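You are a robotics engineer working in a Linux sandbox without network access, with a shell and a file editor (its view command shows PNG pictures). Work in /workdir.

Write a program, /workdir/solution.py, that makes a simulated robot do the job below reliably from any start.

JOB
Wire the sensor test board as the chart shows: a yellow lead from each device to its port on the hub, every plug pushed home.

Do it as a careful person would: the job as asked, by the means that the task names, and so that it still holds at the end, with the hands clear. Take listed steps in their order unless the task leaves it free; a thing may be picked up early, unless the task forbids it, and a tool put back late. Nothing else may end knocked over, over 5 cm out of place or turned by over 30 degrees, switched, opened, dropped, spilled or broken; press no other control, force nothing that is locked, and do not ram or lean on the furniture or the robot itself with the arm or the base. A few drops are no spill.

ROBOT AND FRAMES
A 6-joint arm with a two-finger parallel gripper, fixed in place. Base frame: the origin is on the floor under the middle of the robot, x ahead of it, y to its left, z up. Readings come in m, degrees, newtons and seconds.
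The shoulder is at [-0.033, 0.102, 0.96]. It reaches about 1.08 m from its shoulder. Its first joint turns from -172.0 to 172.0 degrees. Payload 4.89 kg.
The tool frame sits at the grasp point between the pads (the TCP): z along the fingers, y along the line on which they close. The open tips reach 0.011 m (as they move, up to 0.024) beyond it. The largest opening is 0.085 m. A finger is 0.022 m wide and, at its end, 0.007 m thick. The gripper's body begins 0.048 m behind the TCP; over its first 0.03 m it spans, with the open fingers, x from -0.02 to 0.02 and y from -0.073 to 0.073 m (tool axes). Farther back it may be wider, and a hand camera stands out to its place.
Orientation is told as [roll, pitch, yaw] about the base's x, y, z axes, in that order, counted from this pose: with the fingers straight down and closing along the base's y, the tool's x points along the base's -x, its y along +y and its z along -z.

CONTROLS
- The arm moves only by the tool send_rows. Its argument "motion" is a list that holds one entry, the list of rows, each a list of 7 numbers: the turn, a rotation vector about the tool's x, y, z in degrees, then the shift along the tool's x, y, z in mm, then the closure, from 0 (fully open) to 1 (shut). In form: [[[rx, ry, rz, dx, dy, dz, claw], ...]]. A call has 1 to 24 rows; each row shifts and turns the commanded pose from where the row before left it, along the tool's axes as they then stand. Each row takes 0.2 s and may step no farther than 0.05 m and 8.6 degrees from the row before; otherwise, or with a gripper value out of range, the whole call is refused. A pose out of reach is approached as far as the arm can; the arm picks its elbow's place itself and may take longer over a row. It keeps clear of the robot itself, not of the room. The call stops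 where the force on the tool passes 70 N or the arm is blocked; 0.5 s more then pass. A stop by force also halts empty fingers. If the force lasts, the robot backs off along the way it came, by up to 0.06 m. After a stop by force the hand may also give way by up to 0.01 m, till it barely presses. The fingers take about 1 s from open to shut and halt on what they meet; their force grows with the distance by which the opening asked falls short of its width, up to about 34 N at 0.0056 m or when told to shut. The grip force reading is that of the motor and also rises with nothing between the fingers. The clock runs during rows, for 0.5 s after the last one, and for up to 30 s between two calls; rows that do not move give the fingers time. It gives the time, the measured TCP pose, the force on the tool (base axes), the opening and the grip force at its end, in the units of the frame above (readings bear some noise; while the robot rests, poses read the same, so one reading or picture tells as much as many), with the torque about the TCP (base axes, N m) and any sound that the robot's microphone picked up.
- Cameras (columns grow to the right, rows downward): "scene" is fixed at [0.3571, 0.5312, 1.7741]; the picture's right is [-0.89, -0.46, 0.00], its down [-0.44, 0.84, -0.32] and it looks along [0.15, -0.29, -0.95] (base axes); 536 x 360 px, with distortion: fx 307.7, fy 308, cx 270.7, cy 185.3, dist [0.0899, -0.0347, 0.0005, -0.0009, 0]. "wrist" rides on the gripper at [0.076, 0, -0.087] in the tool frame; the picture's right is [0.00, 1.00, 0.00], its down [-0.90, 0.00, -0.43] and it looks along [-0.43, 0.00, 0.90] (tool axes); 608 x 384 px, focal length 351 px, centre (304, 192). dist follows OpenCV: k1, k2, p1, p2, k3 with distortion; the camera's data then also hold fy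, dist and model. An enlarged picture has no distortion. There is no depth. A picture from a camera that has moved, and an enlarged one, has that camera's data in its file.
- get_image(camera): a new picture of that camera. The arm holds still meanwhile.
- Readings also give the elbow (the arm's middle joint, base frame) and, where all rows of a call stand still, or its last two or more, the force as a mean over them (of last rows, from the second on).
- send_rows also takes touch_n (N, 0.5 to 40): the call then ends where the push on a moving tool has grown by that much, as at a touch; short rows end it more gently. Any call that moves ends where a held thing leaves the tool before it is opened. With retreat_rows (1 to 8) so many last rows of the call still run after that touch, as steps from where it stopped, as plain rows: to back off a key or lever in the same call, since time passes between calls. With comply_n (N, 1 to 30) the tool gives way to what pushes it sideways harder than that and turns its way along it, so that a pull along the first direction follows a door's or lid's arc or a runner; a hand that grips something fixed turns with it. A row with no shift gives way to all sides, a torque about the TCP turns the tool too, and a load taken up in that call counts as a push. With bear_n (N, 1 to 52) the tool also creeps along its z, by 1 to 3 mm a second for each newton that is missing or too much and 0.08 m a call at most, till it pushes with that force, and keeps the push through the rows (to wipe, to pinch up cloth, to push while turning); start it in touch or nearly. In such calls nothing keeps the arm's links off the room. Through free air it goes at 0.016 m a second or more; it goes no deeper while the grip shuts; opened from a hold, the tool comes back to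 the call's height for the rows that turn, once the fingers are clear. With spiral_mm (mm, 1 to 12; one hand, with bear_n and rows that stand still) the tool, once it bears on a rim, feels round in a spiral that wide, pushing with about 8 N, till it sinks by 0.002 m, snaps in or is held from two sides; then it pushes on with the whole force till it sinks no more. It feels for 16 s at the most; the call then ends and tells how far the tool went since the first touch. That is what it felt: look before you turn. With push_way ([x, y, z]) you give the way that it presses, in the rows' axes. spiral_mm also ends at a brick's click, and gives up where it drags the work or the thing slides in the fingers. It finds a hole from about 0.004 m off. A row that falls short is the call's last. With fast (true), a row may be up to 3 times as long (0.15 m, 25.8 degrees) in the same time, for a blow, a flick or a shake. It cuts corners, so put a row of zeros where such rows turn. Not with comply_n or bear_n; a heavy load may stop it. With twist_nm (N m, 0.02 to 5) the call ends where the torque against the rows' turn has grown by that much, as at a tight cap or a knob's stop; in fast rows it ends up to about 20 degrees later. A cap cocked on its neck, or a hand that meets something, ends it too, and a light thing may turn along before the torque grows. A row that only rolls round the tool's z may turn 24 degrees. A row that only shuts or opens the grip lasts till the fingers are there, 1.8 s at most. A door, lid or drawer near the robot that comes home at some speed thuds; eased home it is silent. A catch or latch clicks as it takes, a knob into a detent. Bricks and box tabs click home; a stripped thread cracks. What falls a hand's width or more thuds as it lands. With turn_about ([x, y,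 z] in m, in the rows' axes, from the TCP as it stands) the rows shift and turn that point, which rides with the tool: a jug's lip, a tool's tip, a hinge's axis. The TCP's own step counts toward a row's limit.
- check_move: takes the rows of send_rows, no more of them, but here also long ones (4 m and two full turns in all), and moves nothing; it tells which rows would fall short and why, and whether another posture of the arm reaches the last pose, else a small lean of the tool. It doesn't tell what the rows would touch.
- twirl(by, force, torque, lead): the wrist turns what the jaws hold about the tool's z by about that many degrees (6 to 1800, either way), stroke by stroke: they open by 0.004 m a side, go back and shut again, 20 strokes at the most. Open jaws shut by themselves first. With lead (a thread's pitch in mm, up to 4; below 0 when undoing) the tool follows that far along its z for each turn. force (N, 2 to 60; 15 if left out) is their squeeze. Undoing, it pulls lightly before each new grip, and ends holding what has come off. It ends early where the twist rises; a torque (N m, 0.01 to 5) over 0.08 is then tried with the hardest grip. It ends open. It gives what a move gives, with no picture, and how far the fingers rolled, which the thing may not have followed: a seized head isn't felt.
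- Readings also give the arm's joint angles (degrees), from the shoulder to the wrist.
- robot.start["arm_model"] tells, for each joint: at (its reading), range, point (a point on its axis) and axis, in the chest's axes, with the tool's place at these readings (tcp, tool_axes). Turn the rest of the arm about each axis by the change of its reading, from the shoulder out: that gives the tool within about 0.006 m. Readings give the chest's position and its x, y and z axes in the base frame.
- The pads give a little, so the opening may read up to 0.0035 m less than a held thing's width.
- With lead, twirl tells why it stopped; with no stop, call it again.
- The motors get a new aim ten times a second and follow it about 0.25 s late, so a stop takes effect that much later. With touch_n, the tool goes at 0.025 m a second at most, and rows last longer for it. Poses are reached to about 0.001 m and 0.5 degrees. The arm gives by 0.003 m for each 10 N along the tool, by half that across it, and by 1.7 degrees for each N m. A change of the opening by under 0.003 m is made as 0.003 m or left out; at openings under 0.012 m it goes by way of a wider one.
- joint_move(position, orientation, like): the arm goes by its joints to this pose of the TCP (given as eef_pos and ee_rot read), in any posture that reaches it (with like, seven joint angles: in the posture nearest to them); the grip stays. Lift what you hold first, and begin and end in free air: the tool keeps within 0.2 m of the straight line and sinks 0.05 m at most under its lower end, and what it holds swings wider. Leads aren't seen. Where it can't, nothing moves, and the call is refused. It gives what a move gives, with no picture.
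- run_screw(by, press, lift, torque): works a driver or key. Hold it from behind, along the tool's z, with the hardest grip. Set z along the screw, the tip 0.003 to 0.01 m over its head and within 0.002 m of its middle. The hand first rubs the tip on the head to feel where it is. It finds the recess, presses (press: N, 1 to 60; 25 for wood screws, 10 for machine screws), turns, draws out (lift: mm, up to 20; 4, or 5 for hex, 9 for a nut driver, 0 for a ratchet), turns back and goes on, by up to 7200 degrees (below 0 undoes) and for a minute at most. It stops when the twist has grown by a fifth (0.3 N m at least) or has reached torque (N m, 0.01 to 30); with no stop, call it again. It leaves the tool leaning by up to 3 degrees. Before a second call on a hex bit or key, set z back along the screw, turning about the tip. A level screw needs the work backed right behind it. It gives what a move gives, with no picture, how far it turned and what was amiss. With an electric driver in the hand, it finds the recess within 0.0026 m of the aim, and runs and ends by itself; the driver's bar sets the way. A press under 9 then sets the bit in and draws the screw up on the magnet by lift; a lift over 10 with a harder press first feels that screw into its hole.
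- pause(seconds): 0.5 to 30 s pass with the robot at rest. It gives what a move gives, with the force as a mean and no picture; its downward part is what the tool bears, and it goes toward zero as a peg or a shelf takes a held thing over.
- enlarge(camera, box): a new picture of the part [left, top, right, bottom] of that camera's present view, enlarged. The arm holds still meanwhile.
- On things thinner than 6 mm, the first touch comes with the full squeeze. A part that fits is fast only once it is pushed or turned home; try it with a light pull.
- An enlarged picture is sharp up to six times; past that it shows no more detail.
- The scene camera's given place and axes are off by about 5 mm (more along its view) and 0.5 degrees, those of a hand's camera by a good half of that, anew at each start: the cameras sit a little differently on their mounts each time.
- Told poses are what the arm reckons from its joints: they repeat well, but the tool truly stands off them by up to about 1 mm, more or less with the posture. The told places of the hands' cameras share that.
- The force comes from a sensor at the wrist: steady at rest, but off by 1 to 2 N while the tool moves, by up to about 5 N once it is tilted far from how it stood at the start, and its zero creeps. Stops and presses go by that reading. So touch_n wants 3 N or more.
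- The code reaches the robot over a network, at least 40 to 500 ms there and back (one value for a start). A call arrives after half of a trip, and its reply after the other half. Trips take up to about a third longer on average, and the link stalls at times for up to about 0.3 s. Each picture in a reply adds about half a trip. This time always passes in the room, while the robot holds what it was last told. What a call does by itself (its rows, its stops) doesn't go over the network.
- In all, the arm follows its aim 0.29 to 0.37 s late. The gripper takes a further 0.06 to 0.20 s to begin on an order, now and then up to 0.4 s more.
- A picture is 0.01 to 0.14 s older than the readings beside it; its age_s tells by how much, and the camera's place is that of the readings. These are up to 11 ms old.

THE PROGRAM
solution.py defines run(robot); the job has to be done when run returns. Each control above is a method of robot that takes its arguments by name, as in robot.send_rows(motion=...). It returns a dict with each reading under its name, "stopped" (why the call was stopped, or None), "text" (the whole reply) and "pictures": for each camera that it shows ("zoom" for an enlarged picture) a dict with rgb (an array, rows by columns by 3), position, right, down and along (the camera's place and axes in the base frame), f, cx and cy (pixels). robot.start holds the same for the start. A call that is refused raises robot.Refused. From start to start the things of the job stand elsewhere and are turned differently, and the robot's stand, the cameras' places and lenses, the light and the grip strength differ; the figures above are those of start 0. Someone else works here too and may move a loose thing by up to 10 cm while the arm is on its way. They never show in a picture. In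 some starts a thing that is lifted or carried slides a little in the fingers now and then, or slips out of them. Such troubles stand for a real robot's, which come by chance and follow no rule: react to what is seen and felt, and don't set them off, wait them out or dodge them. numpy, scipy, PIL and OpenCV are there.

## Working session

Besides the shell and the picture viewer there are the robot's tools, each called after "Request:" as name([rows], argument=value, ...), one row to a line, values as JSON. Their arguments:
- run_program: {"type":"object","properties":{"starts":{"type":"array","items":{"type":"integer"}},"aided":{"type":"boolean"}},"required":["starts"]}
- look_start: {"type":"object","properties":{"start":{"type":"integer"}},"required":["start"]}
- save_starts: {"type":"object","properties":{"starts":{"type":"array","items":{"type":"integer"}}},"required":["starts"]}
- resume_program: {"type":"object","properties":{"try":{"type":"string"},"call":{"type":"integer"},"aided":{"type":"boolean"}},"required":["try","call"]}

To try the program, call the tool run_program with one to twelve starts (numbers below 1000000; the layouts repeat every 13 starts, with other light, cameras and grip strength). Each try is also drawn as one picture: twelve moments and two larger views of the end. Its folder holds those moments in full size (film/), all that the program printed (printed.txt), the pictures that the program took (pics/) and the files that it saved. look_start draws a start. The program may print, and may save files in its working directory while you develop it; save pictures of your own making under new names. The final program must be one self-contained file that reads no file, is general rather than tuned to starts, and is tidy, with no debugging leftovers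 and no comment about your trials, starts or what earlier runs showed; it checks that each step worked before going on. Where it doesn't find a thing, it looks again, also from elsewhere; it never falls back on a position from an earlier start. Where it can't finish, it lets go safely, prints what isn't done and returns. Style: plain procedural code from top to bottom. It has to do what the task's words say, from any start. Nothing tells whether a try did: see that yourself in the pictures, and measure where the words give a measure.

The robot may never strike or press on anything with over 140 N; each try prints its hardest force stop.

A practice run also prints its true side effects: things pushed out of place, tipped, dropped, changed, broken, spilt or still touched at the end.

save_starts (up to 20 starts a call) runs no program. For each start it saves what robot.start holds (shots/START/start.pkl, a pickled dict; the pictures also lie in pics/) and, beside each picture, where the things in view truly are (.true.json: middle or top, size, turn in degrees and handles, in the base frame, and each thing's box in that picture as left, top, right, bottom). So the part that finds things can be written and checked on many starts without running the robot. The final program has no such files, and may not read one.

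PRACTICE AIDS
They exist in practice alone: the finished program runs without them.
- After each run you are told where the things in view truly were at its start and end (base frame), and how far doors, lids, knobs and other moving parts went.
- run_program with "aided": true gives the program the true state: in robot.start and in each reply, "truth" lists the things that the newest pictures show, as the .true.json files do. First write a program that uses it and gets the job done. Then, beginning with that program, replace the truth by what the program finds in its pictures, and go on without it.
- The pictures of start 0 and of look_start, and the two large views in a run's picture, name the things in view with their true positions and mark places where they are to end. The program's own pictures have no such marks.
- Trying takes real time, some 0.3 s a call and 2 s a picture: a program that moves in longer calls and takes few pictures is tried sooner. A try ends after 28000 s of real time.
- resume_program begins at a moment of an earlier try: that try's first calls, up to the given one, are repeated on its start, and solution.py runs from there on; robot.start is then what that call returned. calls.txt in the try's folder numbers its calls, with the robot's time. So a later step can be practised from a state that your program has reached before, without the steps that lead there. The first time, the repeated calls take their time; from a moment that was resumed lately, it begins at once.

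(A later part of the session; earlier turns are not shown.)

```bash
cd /workdir && ls && wc -l src/*.py && cat src/a_base.py src/b_move.py src/b_plan.py
```

```text
__pycache__
build.py
ck.py
hold.py
kept.py
lib.py
mont.py
off.py
pics
pt.py
runs
shots
sm.py
solution.py
src
src_v1
src_v2
start0
t.py
t1.py
t2.py
t3.py
t4.py
t5.py
t6.py
t7.py
t8.py
tri.py
v
   81 src/a_base.py
   46 src/b_move.py
  147 src/b_plan.py
  253 src/c_see.py
  155 src/d_plug.py
  175 src/e_plan.py
  320 src/f_grip.py
  164 src/g_job.py
   35 src/z_main.py
    7 src/z_probe.py
   25 src/z_test1.py
   22 src/z_test2.py
   23 src/z_test3.py
   35 src/zz_debug.py
 1488 total
"""Wire the sensor test board: one yellow lead from each device to its port on the hub."""
from itertools import combinations, product
from types import SimpleNamespace

import cv2
import numpy as np
from scipy import ndimage
from scipy.optimize import least_squares, linear_sum_assignment
from scipy.spatial.transform import Rotation

UP = np.array([0.0, 0.0, 1.0])

# The board, in its own frame: x to the back, y to the left, origin amid the hub at socket level.
PORTS = {n + 1: (0.022 if n < 4 else -0.022, 0.066 - 0.044 * (n % 4)) for n in range(8)}
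DEVICES = {"NEST A": (0.09, 0.135), "NEST B": (0.09, 0.045), "BELT": (0.09, -0.045),
           "READY": (0.09, -0.135), "AIR": (-0.09, 0.11), "GATE": (-0.09, 0.0),
           "CLAMP": (-0.09, -0.11)}
SOCKETS = {**PORTS, **DEVICES}
SOCKET_HEIGHT, SEAT = 0.0382, -0.0012
PLATE_HEIGHT = 0.004

# The chart: its size, its lean, the hub drawing on it and the colours that stand for the devices.
CHART_SIZE = (0.42, 0.30)
CHART_LEAN = np.radians(30)
DRAWING_AT = (0.139, 0.138)
DRAWING_SIZE = (0.129, 0.078)
COLOURS = {"NEST A": (0.25, 0.48, 0.92), "NEST B": (1.05, 0.58, 0.2), "BELT": (0.98, 0.25, 0.28),
           "READY": (0.27, 0.76, 0.4), "AIR": (0.66, 0.68, 0.72), "GATE": (1.08, 1.08, 1.08),
           "CLAMP": (0.56, 0.31, 0.76), None: (0.28, 0.28, 0.3)}

# A plug, along its axis from the face that meets the socket.
PIN, BAND, BODY, TAIL = 0.009, (0.0025, 0.0071), 0.0273, 0.039
RADIUS = 0.0071
EDGES = (0.0022, 0.0082, 0.028)
DIPS = np.radians([-50, -25, 0, 25, 50, 70, 89])

# The hand.
LENS = np.array([0.0765, 0.0, -0.0868])
LENS_AXES = np.array([[0, 1, 0], [-0.9028, 0, -0.4301], [-0.4301, 0, 0.9028]]).T
FINGER_TIP, FINGER_HALF = 0.0235, 0.011
PICTURE = (608, 384)
JAWS = 0.026
HOVER = 0.085
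TRIES = 10

S = SimpleNamespace()


class Trouble(Exception):
    """A step did not work."""


# ---------------------------------------------------------------- geometry

def unit(v):
    v = np.asarray(v, float)
    return v / np.maximum(np.linalg.norm(v, axis=-1, keepdims=True), 1e-12)


def spin(angle):
    c, s = np.cos(angle), np.sin(angle)
    return np.array([[c, -s, 0], [s, c, 0], [0, 0, 1]])


def attitude(yaw, pitch, roll=0.0):
    """Tool axes as columns; a positive pitch lifts the camera's side of the hand."""
    return Rotation.from_euler("xyz", [roll, pitch, yaw], degrees=True).as_matrix() * [-1, 1, -1]


def on_board(x, y, z=0.0):
    return S.origin + spin(S.yaw) @ [x, y, z]


def to_board(points):
    return (np.asarray(points) - S.origin) @ spin(S.yaw)


def socket_at(name):
    return on_board(*SOCKETS[name])


# ---------------------------------------------------------------- moving

def note(reply):
    """Take over the readings of a reply, and keep what was heard."""
    S.reply = reply
    S.at = np.array(reply["eef_pos"], float)
    roll, pitch, yaw = reply["ee_rot"]
    S.axes = attitude(yaw, pitch, roll)
    S.heard += str(reply.get("heard") or "")
    log("HEARD", reply["heard"]) if reply.get("heard") and reply["heard"] != "snap" else None
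    S.popped |= "pop" in str(reply.get("heard"))
    S.halt = reply["stopped"] or ("out of reach" if "out of reach" in reply["text"] else "")
    if S.halt:
        S.aim = (S.at, S.axes)


def glide(poses, step=0.035, turn=8.0, **options):
    """Go through the poses on straight lines; tells whether the end was reached."""
    rows = []
    at, axes = S.aim
    for goal, goal_axes in poses:
        twist = Rotation.from_matrix(axes.T @ goal_axes).as_rotvec()
        n = int(np.ceil(max(np.linalg.norm(goal - at) / step, np.degrees(np.linalg.norm(twist)) / turn, 1e-6)))
        for k in range(n):
            now = axes @ Rotation.from_rotvec(twist * k / n).as_matrix()
            rows.append([float(v) for v in (*np.degrees(twist / n), *((goal - at) @ now * 1000 / n), S.claw)])
        at, axes = goal, goal_axes
    calls = -(-len(rows) // 24)
    for part in np.array_split(np.array(rows), calls):
        note(S.robot.send_rows(motion=[part.tolist()], **options))
        if S.halt:
            log("STOPPED", S.halt[:70], S.reply["contact_force"]) if options.get("touch_n", 0) < 10 or "reach" in S.halt else None
            return False
    S.aim = (at, axes)
    return True


def set_grip(width):
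    S.claw = float(np.clip(1 - width / 0.085, 0, 1))
    note(S.robot.send_rows(motion=[[[0, 0, 0, 0, 0, 0, S.claw]]]))


def holding():
    return S.claw == 1 and 0.009 < S.reply["grip_width"] < 0.0175


# ---------------------------------------------------------------- keeping clear

def dot(a, b):
    return np.sum(a * b, axis=-1)


def arm_at(at, axes):
    """For tool poses: balls along the wrist and forearm, the wrist's roll, and whether the arm gets there."""
    base = S.chest + [0.06, 0, 0]
    z = axes[..., 2]
    wrist = at - 0.242 * z - base
    radius = np.maximum(np.hypot(wrist[..., 0], wrist[..., 1]), 0.135)
    swing = np.arctan2(wrist[..., 1], wrist[..., 0]) - np.arcsin(0.134 / radius)
    ahead = np.stack([np.cos(swing), np.sin(swing), 0 * swing], -1)
    left = np.cross(UP, ahead)
    link = unit(np.cross(z, left))
    knuckle = wrist - 0.1 * link
    reach = np.hypot(dot(knuckle, ahead), knuckle[..., 2])
    bend = np.arccos(np.clip((reach ** 2 - 0.425 ** 2 - 0.392 ** 2) / (2 * 0.425 * 0.392), -1, 1))
    lean = np.arctan2(dot(knuckle, ahead), knuckle[..., 2]) - np.arctan2(0.392 * np.sin(bend), 0.425 + 0.392 * np.cos(bend))
    elbow = 0.425 * (np.sin(lean)[..., None] * ahead + np.cos(lean)[..., None] * UP)
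    end = knuckle - 0.127 * left
    roll = np.degrees(np.arctan2(dot(np.cross(axes[..., 0], link), z), -dot(link, axes[..., 0])))
    fits = (reach < 0.806) & (reach > 0.22) & (radius > 0.24) & (np.abs(dot(z, left)) < 0.95) & (np.abs(roll) < 168)
    balls = [wrist - 0.015 * z, (wrist + knuckle) / 2, knuckle - 0.015 * link, (knuckle + end) / 2, end - 0.015 * left]
    balls += [end + (elbow - end) * t for t in (0.15, 0.3, 0.45, 0.6)]
    return np.stack(balls, -2) + base, roll, fits


def hand_balls(width):
    """The hand as balls (x, y, z, radius) in the tool frame; the finger tips come first."""
    half = width / 2
    balls = [(x, side * (half + y), FINGER_TIP - 0.002, 0.002)
             for x in (-0.009, 0, 0.009) for y in (0.002, 0.005) for side in (-1, 1)]
    balls += [(x, side * (half + y), z, r) for side in (-1, 1) for x in (-0.006, 0.006)
              for y, z, r in ((0.005, 0.011, 0.006), (0.007, 0.0, 0.008), (0.008, -0.012, 0.009))]
    balls += [(0, side * y, z, r) for side in (-1, 1)
              for y, z, r in ((half + 0.012, -0.025, 0.016), (0.038, -0.042, 0.02), (0.052, -0.06, 0.021), (0.02, -0.06, 0.024))]
    balls += [(0, 0, z, 0.045) for z in (-0.1, -0.135, -0.17, -0.205)]
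    balls += [(-0.046, y, z, 0.016) for y in (-0.01, 0.01) for z in (-0.085, -0.11)]
    return np.array(balls + [(0.079, 0, -0.094, 0.024), (0.052, 0, -0.105, 0.012)])


def box_distance(points, centre, half):
    over = np.abs(points - centre) - half
    return np.linalg.norm(np.maximum(over, 0), axis=-1) + np.minimum(over.max(-1), 0)


def rod_distance(points, one, other):
    along = np.clip(dot(points - one, other - one) / dot(other - one, other - one), 0, 1)
    return np.linalg.norm(points - one - along[..., None] * (other - one), axis=-1)


def room_at(points, plugs=()):
    """Distance of points from the table, the board, the chart and the plugs."""
    if S.origin is None:
        return points[..., 2] - S.table - 0.1
    local = to_board(points)
    low = -SOCKET_HEIGHT
    gaps = [local[..., 2] - low, box_distance(local, (0, 0, low), (0.14, 0.19, PLATE_HEIGHT)),
            box_distance(local, (0, 0, low), (0.046, 0.097, -low)),
            box_distance(local, (0.135, 0, low), (0.003, 0.19, 0.052))]
    gaps += [box_distance(local, (x, y - 0.009, low), (0.016, 0.025, -low)) for x, y in DEVICES.values()]
    gaps += [rod_distance(points, socket_at(name), socket_at(name) + (TAIL + 0.005) * UP) - RADIUS for name in S.seated]
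    gaps += [rod_distance(points, p.face - RADIUS * p.way, p.face - (BODY - 0.003) * p.way) - RADIUS for p in plugs]
    if S.chart:
        corner, yaw = S.chart
        up, right = chart_axes(yaw)
        frame = np.array([up, right, np.cross(up, right)]).T
        half = np.array([CHART_SIZE[1], CHART_SIZE[0], 0.2]) / 2
        gaps.append(box_distance((points - corner) @ frame, half, half) - 0.015)
    return np.min(gaps, axis=0)


def body_points(at, axes, width):
    """Middles and radii of all balls of the hand and the arm, and whether the arm gets there."""
    hand = hand_balls(width)
    arm, _, fits = arm_at(at, axes)
    points = np.concatenate([at[..., None, :] + hand[:, :3] @ np.swapaxes(axes, -1, -2), arm], -2)
    return points, np.concatenate([hand[:, 3], np.full(arm.shape[-2], 0.058)]), fits


def strain(at, axes, width, plugs=(), slack=0.0):
    """How tight tool poses are: small in the open, infinite where something would be hit or out of reach."""
    points, radii, fits = body_points(at, axes, width)
    gaps = room_at(points, plugs) - radii
    cost = np.exp(-np.maximum(gaps[..., 24:].min(-1), 0) / 0.012)
    return np.where(fits & (gaps[..., :12].min(-1) > -slack) & (gaps[..., 12:].min(-1) > 0), cost, np.inf)


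def angles_of(axes, at):
    """Yaw, pitch and roll of a pose, the yaw counted the way that the wrist can go."""
    roll, pitch, yaw = Rotation.from_matrix(axes * [-1, 1, -1]).as_euler("xyz", degrees=True)
    wrist = at - 0.242 * axes[:, 2] - S.chest
    middle = np.degrees(np.arctan2(wrist[1], wrist[0])) - 12 - arm_at(at, axes)[1]
    return np.array([middle + (yaw - middle + 180) % 360 - 180, pitch, roll])


def route(goal, headroom):
    """Poses from here to a goal: up, across with all parts at headroom over the table, and down."""
    (at, axes), (goal_at, goal_axes) = S.aim, goal
    first, last = angles_of(axes, at), angles_of(goal_axes, goal_at)
    count = int(max(np.abs(last - first).max() / 7.0, np.linalg.norm(goal_at - at) / 0.04)) + 2
    share = np.linspace(0, 1, count)[:, None]
    turns = np.array([attitude(*angles) for angles in first + share * (last - first)])
    places = at + share * (goal_at - at)
    width = 0.085 * (1 - S.claw)
    for _ in range(12):
        points, radii, fits = body_points(places, turns, width)
        lack = np.maximum(S.table + headroom - (points[..., 2] - radii).min(-1), 0)
        tight = (room_at(points) - radii).min(-1) < 0.012
        lack = np.maximum(lack, 0.03 * ndimage.maximum_filter1d(tight, 3))
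        far = np.linalg.norm(points[:, -7] - S.chest - [0.06, 0, 0], axis=1) > 0.8
        if lack.max() < 1e-4 and not far.any():
            break
        places = places + lack[:, None] * UP - 0.015 * far[:, None] * unit((points[:, -7] - S.chest) * [1, 1, 0])
    log("route unfit", fits.astype(int)) if not fits.all() else None
    return [(at + min(places[0, 2] - at[2], 0.06) * UP, axes), *zip(places, turns), goal]


def travel(at, axes, headroom=0.15):
    """Go to a pose through free air."""
    for _ in range(3):
        arrived = glide(route((at, axes), headroom), step=0.03 if S.held else 0.045)
        if S.held and not holding():
            raise Trouble("the plug slipped out of the fingers")
        if arrived:
            return
        if "out of reach" in S.halt:
            glide([(S.at + 0.04 * unit((S.chest - S.at) * [1, 1, 0]), S.axes)])
        elif "left the tool" not in S.halt:
            break
    raise Trouble("the arm was stopped on its way")


def vantage(target, yaw, pitch, distance, row=130, shifts=(0.0,)):
    """Free poses to look from, as near to the asked ones as the arm and the room allow."""
    changes = sorted(product((0, 20, -20, 40, -40, 65, -65, 90, -90, 135, -135), (0, 12, -12, 25), (1, 0.85, 1.2)),
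                     key=lambda c: abs(c[0]) + 2.5 * abs(c[1]) + 150 * abs(c[2] - 1))
    for turn, tilt, scale in changes:
        at, axes = viewpoint(target, yaw + turn, pitch + tilt, distance * scale, row)
        places = at + np.array(shifts)[:, None] * axes[:, 1]
        if strain(places, np.array([axes] * len(places)), 0.085 * (1 - S.claw)).max() < 0.1:
            return [(place, axes) for place in places]
    raise Trouble("there is no free place to look from")
```

```bash
cd /workdir && cat src/c_see.py src/d_plug.py
```

```text
# ---------------------------------------------------------------- pictures

def mounted(view, mount):
    """Place and axes of the camera of a picture, with the mount's error taken out."""
    return view.told_at + view.told_axes @ mount[:3], view.told_axes @ Rotation.from_rotvec(mount[3:]).as_matrix()


def make_view(picture):
    axes = np.array([picture["right"], picture["down"], picture["along"]], float).T
    view = SimpleNamespace(rgb=np.asarray(picture["rgb"], np.float32), f=float(picture["f"]),
                           centre=np.array([picture["cx"], picture["cy"]], float),
                           told_at=np.array(picture["position"], float),
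                           told_axes=Rotation.from_matrix(axes).as_matrix())
    view.at, view.axes = mounted(view, S.mount)
    view.tool_axes = view.told_axes @ LENS_AXES.T
    view.tool_at = view.told_at - view.tool_axes @ LENS
    view.yellow = yellow_of(view.rgb)
    view.black = black_of(view.rgb, view.yellow)
    return view


def look(target=None, span=None):
    """A picture from the hand; with a target, enlarged to show about span metres around it."""
    box = [0, 0, *PICTURE]
    if target is not None:
        at, axes = lens_pose(S.at, S.axes)
        q = (target - at) @ axes
        size = np.array(PICTURE) * np.clip(S.focal * span / q[2] / PICTURE[0], 1 / 6, 1)
        corner = np.clip(S.focal * q[:2] / q[2] + (PICTURE - size) / 2, 0, PICTURE - size)
        box = [int(round(v)) for v in (*corner, *(corner + size))]
    view = make_view(S.robot.enlarge(camera="wrist", box=box)["pictures"]["zoom"])
    if np.linalg.norm(S.aim[0] - view.tool_at) > 0.0025:
        log("drift", np.round((S.aim[0] - view.tool_at) * 1000, 1))
    S.aim = (view.tool_at, view.tool_axes)
    return view


def lens_pose(at, axes):
    own = axes @ LENS_AXES
    return at + axes @ LENS + own @ S.mount[:3], own


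def viewpoint(target, yaw, pitch, distance, row=130):
    """The tool pose from which the target shows in the middle column at the given row."""
    axes = attitude(yaw, pitch)
    sight = lens_pose(np.zeros(3), axes)[1] @ unit([0, row - PICTURE[1] / 2, S.focal])
    return target - distance * sight - axes @ LENS, axes


def project(view, points):
    q = (points - view.at) @ view.axes
    return view.centre + view.f * q[..., :2] / np.maximum(q[..., 2:], 1e-3)


def sight_line(view, pixels):
    q = (np.asarray(pixels, float) - view.centre) / view.f
    return unit(np.concatenate([q, np.ones_like(q[..., :1])], -1) @ view.axes.T)


def sample(image, pixels, outside=np.nan):
    """Values of a picture at pixel positions of any shape."""
    flat = np.asarray(pixels, np.float32).reshape(-1, 2) - 0.5
    grid = np.resize(flat, (-(-len(flat) // 1024), 1024, 2))
    values = cv2.remap(image, grid, None, cv2.INTER_LINEAR, borderMode=cv2.BORDER_CONSTANT,
                       borderValue=(outside,) * 4)
    return values.reshape(-1, *image.shape[2:])[:len(flat)].reshape(*np.shape(pixels)[:-1], *image.shape[2:])


def plane_grid(centre, along, across, half, step):
    """Points of a plane: rows go along, columns go across."""
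    a, b = (np.arange(-round(h / step), round(h / step) + 1) * step for h in half)
    return centre + a[:, None, None] * along + b[None, :, None] * across


def flatten(view, image, grid):
    values = sample(image, project(view, grid))
    missing = np.isnan(values)
    return np.where(missing, 0 if missing.all() else np.nanmean(values), values).astype(np.float32)


def best_match(image, pattern):
    """Likeness and place (row, column) of the pattern's middle in the image."""
    rows, cols = np.indices(image.shape)
    never_flat = (image + 4.0 * ((rows + cols) % 2)).astype(np.float32)
    scores = cv2.matchTemplate(never_flat, pattern.astype(np.float32), cv2.TM_CCOEFF_NORMED)
    row, col = np.unravel_index(scores.argmax(), scores.shape)
    return float(scores[row, col]), (row + pattern.shape[0] // 2, col + pattern.shape[1] // 2)


# ---------------------------------------------------------------- the board and the chart

def ring_pattern(distance, soft):
    return np.clip((0.0083 - distance) / soft + 0.5, 0, 1) * np.clip((distance - 0.0032) / soft + 0.5, 0, 1)


def hub_pattern(step):
    """The hub's top: a light ring and a digit for each port."""
    grid = plane_grid(np.zeros(3), np.eye(3)[0], np.eye(3)[1], (0.039, 0.087), step)
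    pattern = np.zeros(grid.shape[:2])
    for port in PORTS.values():
        pattern += ring_pattern(np.linalg.norm(grid[..., :2] - port, axis=-1), step)
        pattern += 0.6 * np.all(np.abs(grid[..., :2] - port - [-0.008, 0.017]) < [0.009, 0.005], axis=-1)
    return pattern


def match_hub(view, near, half, step, heights, yaws):
    """The best place, height and turn of the hub in a picture, with its likeness."""
    grey = cv2.GaussianBlur(view.rgb.mean(2), (0, 0), 0.7)
    pattern = cv2.GaussianBlur(hub_pattern(step), (0, 0), 0.6)
    best = (0.0, near, 0.0)
    for height in heights:
        centre = view.at + (near - view.at) * (height - view.at[2]) / (near[2] - view.at[2])
        for yaw in yaws:
            grid = plane_grid(centre, spin(yaw)[:, 0], spin(yaw)[:, 1], half, step)
            score, place = best_match(flatten(view, grey, grid), pattern)
            if score > best[0]:
                best = (score, grid[place], yaw)
    return best


def find_rings(view):
    """Pixels of the hub's ports in a picture."""
    grey = view.rgb.mean(2)
    step = 0.0002
    patch = plane_grid(np.zeros(3), np.eye(3)[0], np.eye(3)[1], (0.011, 0.011), step)
    pattern = ring_pattern(np.linalg.norm(patch, axis=-1), 0.0008)
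    found = {}
    for port in PORTS:
        grid = plane_grid(socket_at(port), np.eye(3)[0], np.eye(3)[1], (0.021, 0.021), step)
        score, place = best_match(flatten(view, grey, grid), pattern)
        if score > 0.7:
            found[port] = project(view, grid[place])
    return found


def fit_board(sightings):
    """Fit the board's pose and the camera's mount to the ports as seen from several sides."""
    def misses(x):
        out = [x[4:7] / 0.003, x[7:10] / 0.006, x[10:] / 0.0004]
        for k, (view, found) in enumerate(sightings):
            at, axes = mounted(view, x[4:10])
            points = np.array([(*PORTS[p], 0) for p in found]) @ spin(x[3]).T + x[:3]
            q = (points - at - x[10 + 3 * k:13 + 3 * k]) @ axes
            seen = (np.array(list(found.values())) - view.centre) / view.f
            out.append((q[:, :2] - seen * q[:, 2:]).ravel() / 0.00015)
        return np.concatenate(out)

    first = np.concatenate([S.origin, [S.yaw], S.mount, np.zeros(3 * len(sightings))])
    x = least_squares(misses, first, loss="soft_l1", f_scale=2.0, x_scale=0.001).x
    S.origin, S.yaw, S.mount = x[:3], x[3], x[4:10]
    S.table = S.origin[2] - SOCKET_HEIGHT


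def spot_board(near):
    """Look down on a place; if the hub shows there, take its pose from that picture."""
    travel(*vantage(near, np.degrees(np.arctan2(near[1], near[0])) / 2, 5, 0.6)[0])
    view = look()
    score, place, yaw = match_hub(view, near, (0.36, 0.5), 0.004, near[2] + np.arange(-0.06, 0.07, 0.03),
                                  np.radians(np.arange(-180, 180, 5)))
    if score < 0.55:
        return None
    close = look(place, 0.36)
    score, S.origin, S.yaw = match_hub(close, place, (0.075, 0.125), 0.0015,
                                       place[2] + np.arange(-0.09, 0.1, 0.015),
                                       yaw + np.radians(np.arange(-6, 7, 2)))
    found = find_rings(close)
    return (close, found) if len(found) >= 6 else None


def survey_board():
    """Find the board, then measure it and the camera's mount from several sides."""
    scene = S.robot.start["pictures"]["scene"]
    level = S.chest[2] - 0.18
    at, along = np.array(scene["position"]), np.array(scene["along"])
    aimed = at + along * (level - at[2]) / along[2]
    places = [aimed] + [[0.6 * np.cos(a), 0.6 * np.sin(a), level] for a in np.radians([20, -20, 55, -55])]
    for place in places:
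        sighting = spot_board(np.array(place))
        if sighting:
            break
    else:
        raise Trouble("the board was not found")
    sightings = [sighting]
    fit_board(sightings)
    for yaw, pitch in ((0, 22), (80, 5), (70, -25), (0, -20), (-70, -25), (-80, 5)):
        travel(*vantage(S.origin, np.degrees(S.yaw) + yaw, pitch, 0.33)[0])
        view = look(S.origin, 0.3)
        found = find_rings(view)
        if len(found) >= 5:
            sightings.append((view, found))
            fit_board(sightings)
    if len(sightings) < 4:
        raise Trouble("the hub could not be measured")
    rings = [socket_at(port) + 0.006 * spin(angle)[0] for port in PORTS for angle in range(6)]
    white = np.nanmedian([sample(view.rgb, project(view, np.array(rings))) for view, _ in sightings], axis=(0, 1))
    S.balance = white.mean() / white


def chart_axes(yaw):
    """The chart's upward and rightward directions."""
    return spin(yaw) @ [np.sin(CHART_LEAN), 0, np.cos(CHART_LEAN)], spin(yaw) @ [0, -1, 0]


def match_drawing(view, near, half, step, yaws):
    """The best place and turn of the chart's hub drawing in a picture, with its likeness."""
    grey = cv2.GaussianBlur(view.rgb.mean(2), (0, 0), 0.7)
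    grid = plane_grid(np.zeros(3), np.eye(3)[0], np.eye(3)[1], np.array(DRAWING_SIZE[::-1]) / 2 + 0.015, step)
    pattern = 1.0 * np.any(np.abs(grid[..., :2]) > np.array(DRAWING_SIZE[::-1]) / 2, axis=-1)
    for port in PORTS:
        pattern += 0.55 * (np.linalg.norm(grid[..., :2] - disc_at(port), axis=-1) < 0.0138)
    best = (0.0, near, 0.0)
    for depth in np.arange(-4, 5) * step * 8:
        for yaw in yaws:
            grid = plane_grid(near + depth * unit(near - view.at), *chart_axes(yaw), half, step)
            score, place = best_match(flatten(view, grey, grid), pattern)
            if score > best[0]:
                best = (score, grid[place], yaw)
    return best


def disc_at(port):
    return np.array(PORTS[port]) * [0.0187 / 0.022, -0.03 / 0.044]


def read_chart():
    """Find the chart and read each device's port from the colours in its hub drawing."""
    height = S.table + 0.003 + DRAWING_AT[1] * np.cos(CHART_LEAN)
    for side, pitch in ((0.03, -25), (0.2, -30), (-0.15, -30), (0.03, -15)):
        near = on_board(0.31, side, height - S.origin[2])
        travel(*vantage(near, np.degrees(S.yaw), pitch, 0.5, 150)[0])
        score, place, yaw = match_drawing(look(), near, (0.2, 0.32), 0.003, S.yaw + np.radians(np.arange(-30, 31, 6)))
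        if score < 0.6:
            continue
        view = look(place, 0.25)
        score, place, yaw = match_drawing(view, place, (0.07, 0.095), 0.001, yaw + np.radians(np.arange(-8, 9, 2)))
        up, right = chart_axes(yaw)

        def colour(spots):
            return np.nanmedian(sample(view.rgb, project(view, place + np.array(spots) @ [up, right])), axis=0)

        paper = colour([(a, b) for a in (-0.048, 0.048) for b in np.linspace(-0.06, 0.06, 9)])
        beside_digit = [(a, b) for a in (-0.003, 0, 0.003) for b in (-0.0102, -0.009, 0.009, 0.0102)]
        seen = np.array([colour(disc_at(port) + beside_digit) / paper for port in PORTS])
        cost = np.linalg.norm(seen[:, None] - np.array(list(COLOURS.values())), axis=2)
        ports, names = linear_sum_assignment(np.nan_to_num(cost, nan=9.0))
        log("chart", round(score, 2), np.round(place, 3), round(np.degrees(yaw)), np.round(cost[ports, names], 2))
        if score > 0.7 and cost[ports, names].max() < 0.4:
            place = view.at + (place - view.at) * (height - view.at[2]) / (place[2] - view.at[2])
            S.chart = (place - DRAWING_AT[0] * right - DRAWING_AT[1] * up, yaw)
            return {list(COLOURS)[n]: list(PORTS)[p] for p, n in zip(ports, names) if list(COLOURS)[n]}
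    raise Trouble("the chart could not be read")


# ---------------------------------------------------------------- finding plugs

def yellow_of(rgb):
    """How yellow each pixel is, from 0 to 1."""
    red, green, blue = np.moveaxis(cv2.GaussianBlur(rgb, (0, 0), 0.7) * S.balance, -1, 0)
    strength = (np.minimum(red, 1.15 * green) - blue) / (np.maximum(red, green) + 20)
    hue = (green + 3) / (red + 3)
    return (np.clip((strength - 0.12) / 0.2, 0, 1) * np.clip((hue - 0.68) / 0.07, 0, 1)
            * np.clip((1.25 - hue) / 0.1, 0, 1)).astype(np.float32)


def black_of(rgb, yellow):
    """How black each pixel is against the yellow near it, from 0 to 1."""
    light = cv2.GaussianBlur(rgb, (0, 0), 0.5).max(2)
    nearby = cv2.GaussianBlur(light * yellow, (0, 0), 10) / (cv2.GaussianBlur(yellow, (0, 0), 10) + 1e-3)
    return np.clip((0.62 - light / (nearby + 1)) / 0.16, 0, 1).astype(np.float32)


def draw_plug(eye, rays, face, way, soft):
    """What rays from an eye meet of a plug: shares of its yellow, of its black band and of the air beside it."""
    def edge(distance):
        return 1 / (1 + np.exp(np.clip(-2.5 * distance / soft, -30, 30)))

    def chord(radius):
        half = np.sqrt(np.maximum(radius ** 2 - miss ** 2, 0)) * slant / across
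        return depth + half, depth - np.abs(half), depth + np.abs(half)

    def solid(radius, start, stop):
        _, near, far = chord(radius)
        return edge(radius - miss) * edge((far - start) * across) * edge((stop - near) * across)

    off = eye - face
    slant = way @ rays.T
    across = np.sqrt(np.maximum(1 - slant ** 2, 1e-3))
    height = dot(off, way)[..., None]
    reach = (height * slant - off @ rays.T) / across ** 2
    miss = np.sqrt(np.maximum(dot(off, off)[..., None] - height ** 2 - (reach * across) ** 2, 1e-12))
    depth = -height - reach * slant
    entry = chord(RADIUS)[0]
    body = solid(RADIUS, 0, BODY)
    sleeve = solid(np.interp(depth, [BODY, TAIL], [0.0051, 0.0032]), BODY - 0.002, TAIL)
    band = edge(RADIUS - miss) * edge((entry - BAND[0]) * across) * edge((BAND[1] - entry) * across)
    pin = solid(0.0025, -PIN, 0) * (slant < 0)
    beside = solid(RADIUS + 0.005, 0.003, BODY - 0.003) * (1 - solid(RADIUS + 0.002, -0.01, TAIL + 0.01))
    return np.maximum(body - band, sleeve) * (1 - pin), band, beside


def patch_of(view, middle, step):
    """Rays round a point's image and the yellow and black that they see; None if the picture does not show it."""
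    sight = unit(middle - view.at)
    side = unit(np.cross(sight, view.axes[:, 1]))
    grid = plane_grid(middle, side, np.cross(sight, side), (0.027, 0.027), step).reshape(-1, 3)
    grid = grid[np.linalg.norm(grid - middle, axis=1) < 0.027]
    seen = sample(view.yellow, project(view, grid))
    known = np.isfinite(seen)
    if known.mean() < 0.85 or sight @ view.axes[:, 2] < 0:
        return None
    return view.at, unit(grid[known] - view.at), seen[known], sample(view.black, project(view, grid[known]), 0)


def likeness(patches, face, way, soft):
    """How well plugs agree with the patches: about 1 for a true one."""
    scores = []
    for eye, rays, seen, black in patches:
        yellow, band, beside = (part ** 3 for part in draw_plug(eye, rays, face, way, soft))
        shares = [(part @ colour + 0.3) / (part.sum(-1) + 1)
                  for part, colour in ((yellow, seen), (band, seen), (band, 1 - black), (beside, seen))]
        scores.append(2 * shares[0] - 1 - 0.3 * shares[1] - 0.3 * shares[2] - 0.25 * shares[3])
    return np.mean(scores, axis=0)


def direction(heading, dip):
    return np.stack([np.cos(dip) * np.cos(heading), np.cos(dip) * np.sin(heading), -np.sin(dip) + 0 * heading], -1)


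def fit_plug(views, face, way):
    """Refine a plug's pose; with one view only it is taken to lie flat at the given height."""
    patches = [p for p in (patch_of(view, face - 0.017 * way, 0.0007) for view in views) if p]
    if not patches:
        return None
    flat = len(patches) == 1
    side = unit(np.cross(UP, way) + 1e-9)
    moves = np.array([way, side] if flat else [way, side, np.cross(way, side)])

    def pose(x):
        new_way = unit(way + x[len(moves):] @ moves[1:] / 0.015)
        return face + x[:len(moves)] @ moves + 0.017 * (new_way - way), new_way

    def misses(x, soft):
        return np.concatenate([draw_plug(eye, rays, *pose(x), soft)[0] - seen for eye, rays, seen, _ in patches] + [x * 50])

    x = np.zeros(2 * len(moves) - 1)
    for soft in (0.0015, 0.0006):
        x = least_squares(lambda mm: misses(mm / 1000, soft), x * 1000 + 0.01, diff_step=None, max_nfev=15, xtol=1e-3).x / 1000
    face, way = pose(x)
    if abs(way[2]) < 0.09 and abs((face - 0.017 * way)[2] - S.table - RADIUS) < 0.0015:
        way = unit(way * [1, 1, 0])
        face = np.array([*face[:2], S.table + RADIUS])
    return SimpleNamespace(face=face, way=way, middle=face - 0.017 * way, views=len(patches),
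                           score=float(likeness(patches, face, way, 0.0006)))


def thick_spots(view):
    """Rays to the places of a picture where the yellow is thicker than a cord."""
    scale = view.f * max(-view.axes[2, 2], 0.5) / max(view.at[2] - S.table - 0.02, 0.08)
    thick = cv2.GaussianBlur(view.yellow, (0, 0), 0.004 * scale)
    peaks = (thick > 0.6) & (thick == cv2.dilate(thick, np.ones((int(0.012 * scale) | 1,) * 2, np.uint8)))
    labels, count = ndimage.label(peaks)
    pixels = np.reshape(ndimage.center_of_mass(peaks, labels, range(1, count + 1)), (-1, 2))
    return sight_line(view, pixels[:, ::-1] + 0.5)


def distinct(plugs):
    """The plugs without their doubles, best first."""
    plugs = sorted(plugs, key=lambda p: -p.score)
    return [p for k, p in enumerate(plugs) if all(np.linalg.norm(p.middle - q.middle) > 0.011 for q in plugs[:k])]


def best_plug(views, middle, ways, asides):
    """The plug that fits best about a point, out of the given ways and shifts to the side; None if none does."""
    patches = [p for p in (patch_of(view, middle, 0.0016) for view in views) if p]
    if len(patches) < min(len(views), 2):
        return None
    faces = np.concatenate([middle + ahead * ways + aside * np.cross(UP, ways)
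                            for ahead in (0.016, 0.019, 0.022) for aside in asides])
    ways = np.resize(ways, faces.shape)
    scores = likeness(patches, faces, ways, 0.0012)
    plug = fit_plug(views, faces[scores.argmax()], ways[scores.argmax()]) if scores.max() > 0.25 else None
    return plug if plug and plug.score > 0.55 else None


def find_plugs(views):
    """The plugs that the views show, best first. One view finds only those that lie flat."""
    spots = [thick_spots(view) for view in views]
    headings = [np.linspace(0, 2 * np.pi, int(24 * np.cos(dip)) + 1, endpoint=False) for dip in DIPS]
    any_way = np.concatenate([direction(heading, dip) for heading, dip in zip(headings, DIPS)])
    plugs = []
    for (one, rays), (other, other_rays) in combinations(zip(views, spots), 2):
        for a, b in product(rays, other_rays):
            (s, t), *_ = np.linalg.lstsq(np.array([a, -b]).T, other.at - one.at, rcond=None)
            p, q = one.at + s * a, other.at + t * b
            if np.linalg.norm(p - q) < 0.006 and -0.005 < p[2] - S.table < 0.16 and all(
                    np.linalg.norm(plug.middle - p) > 0.006 for plug in plugs):
                plugs += filter(None, [best_plug(views, (p + q) / 2, any_way, [0])])
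    flat = direction(np.radians(np.arange(0, 360, 15)), 0)
    for ray in spots[0]:
        place = views[0].at + ray * (S.table + RADIUS - views[0].at[2]) / ray[2]
        place += np.all(np.abs(to_board(place)[:2]) < (0.14, 0.19)) * PLATE_HEIGHT * ray / ray[2]
        # Plugs that touch make one spot between them, so the places round it are tried too.
        for shift in [0 * UP, *0.008 * flat[::4]]:
            if all(np.linalg.norm(plug.middle - place) > 0.008 or plug.score < 0.88 for plug in plugs):
                plugs += filter(None, [best_plug(views, place + shift, flat, [-0.002, 0.002])])
    return distinct(plugs)
```

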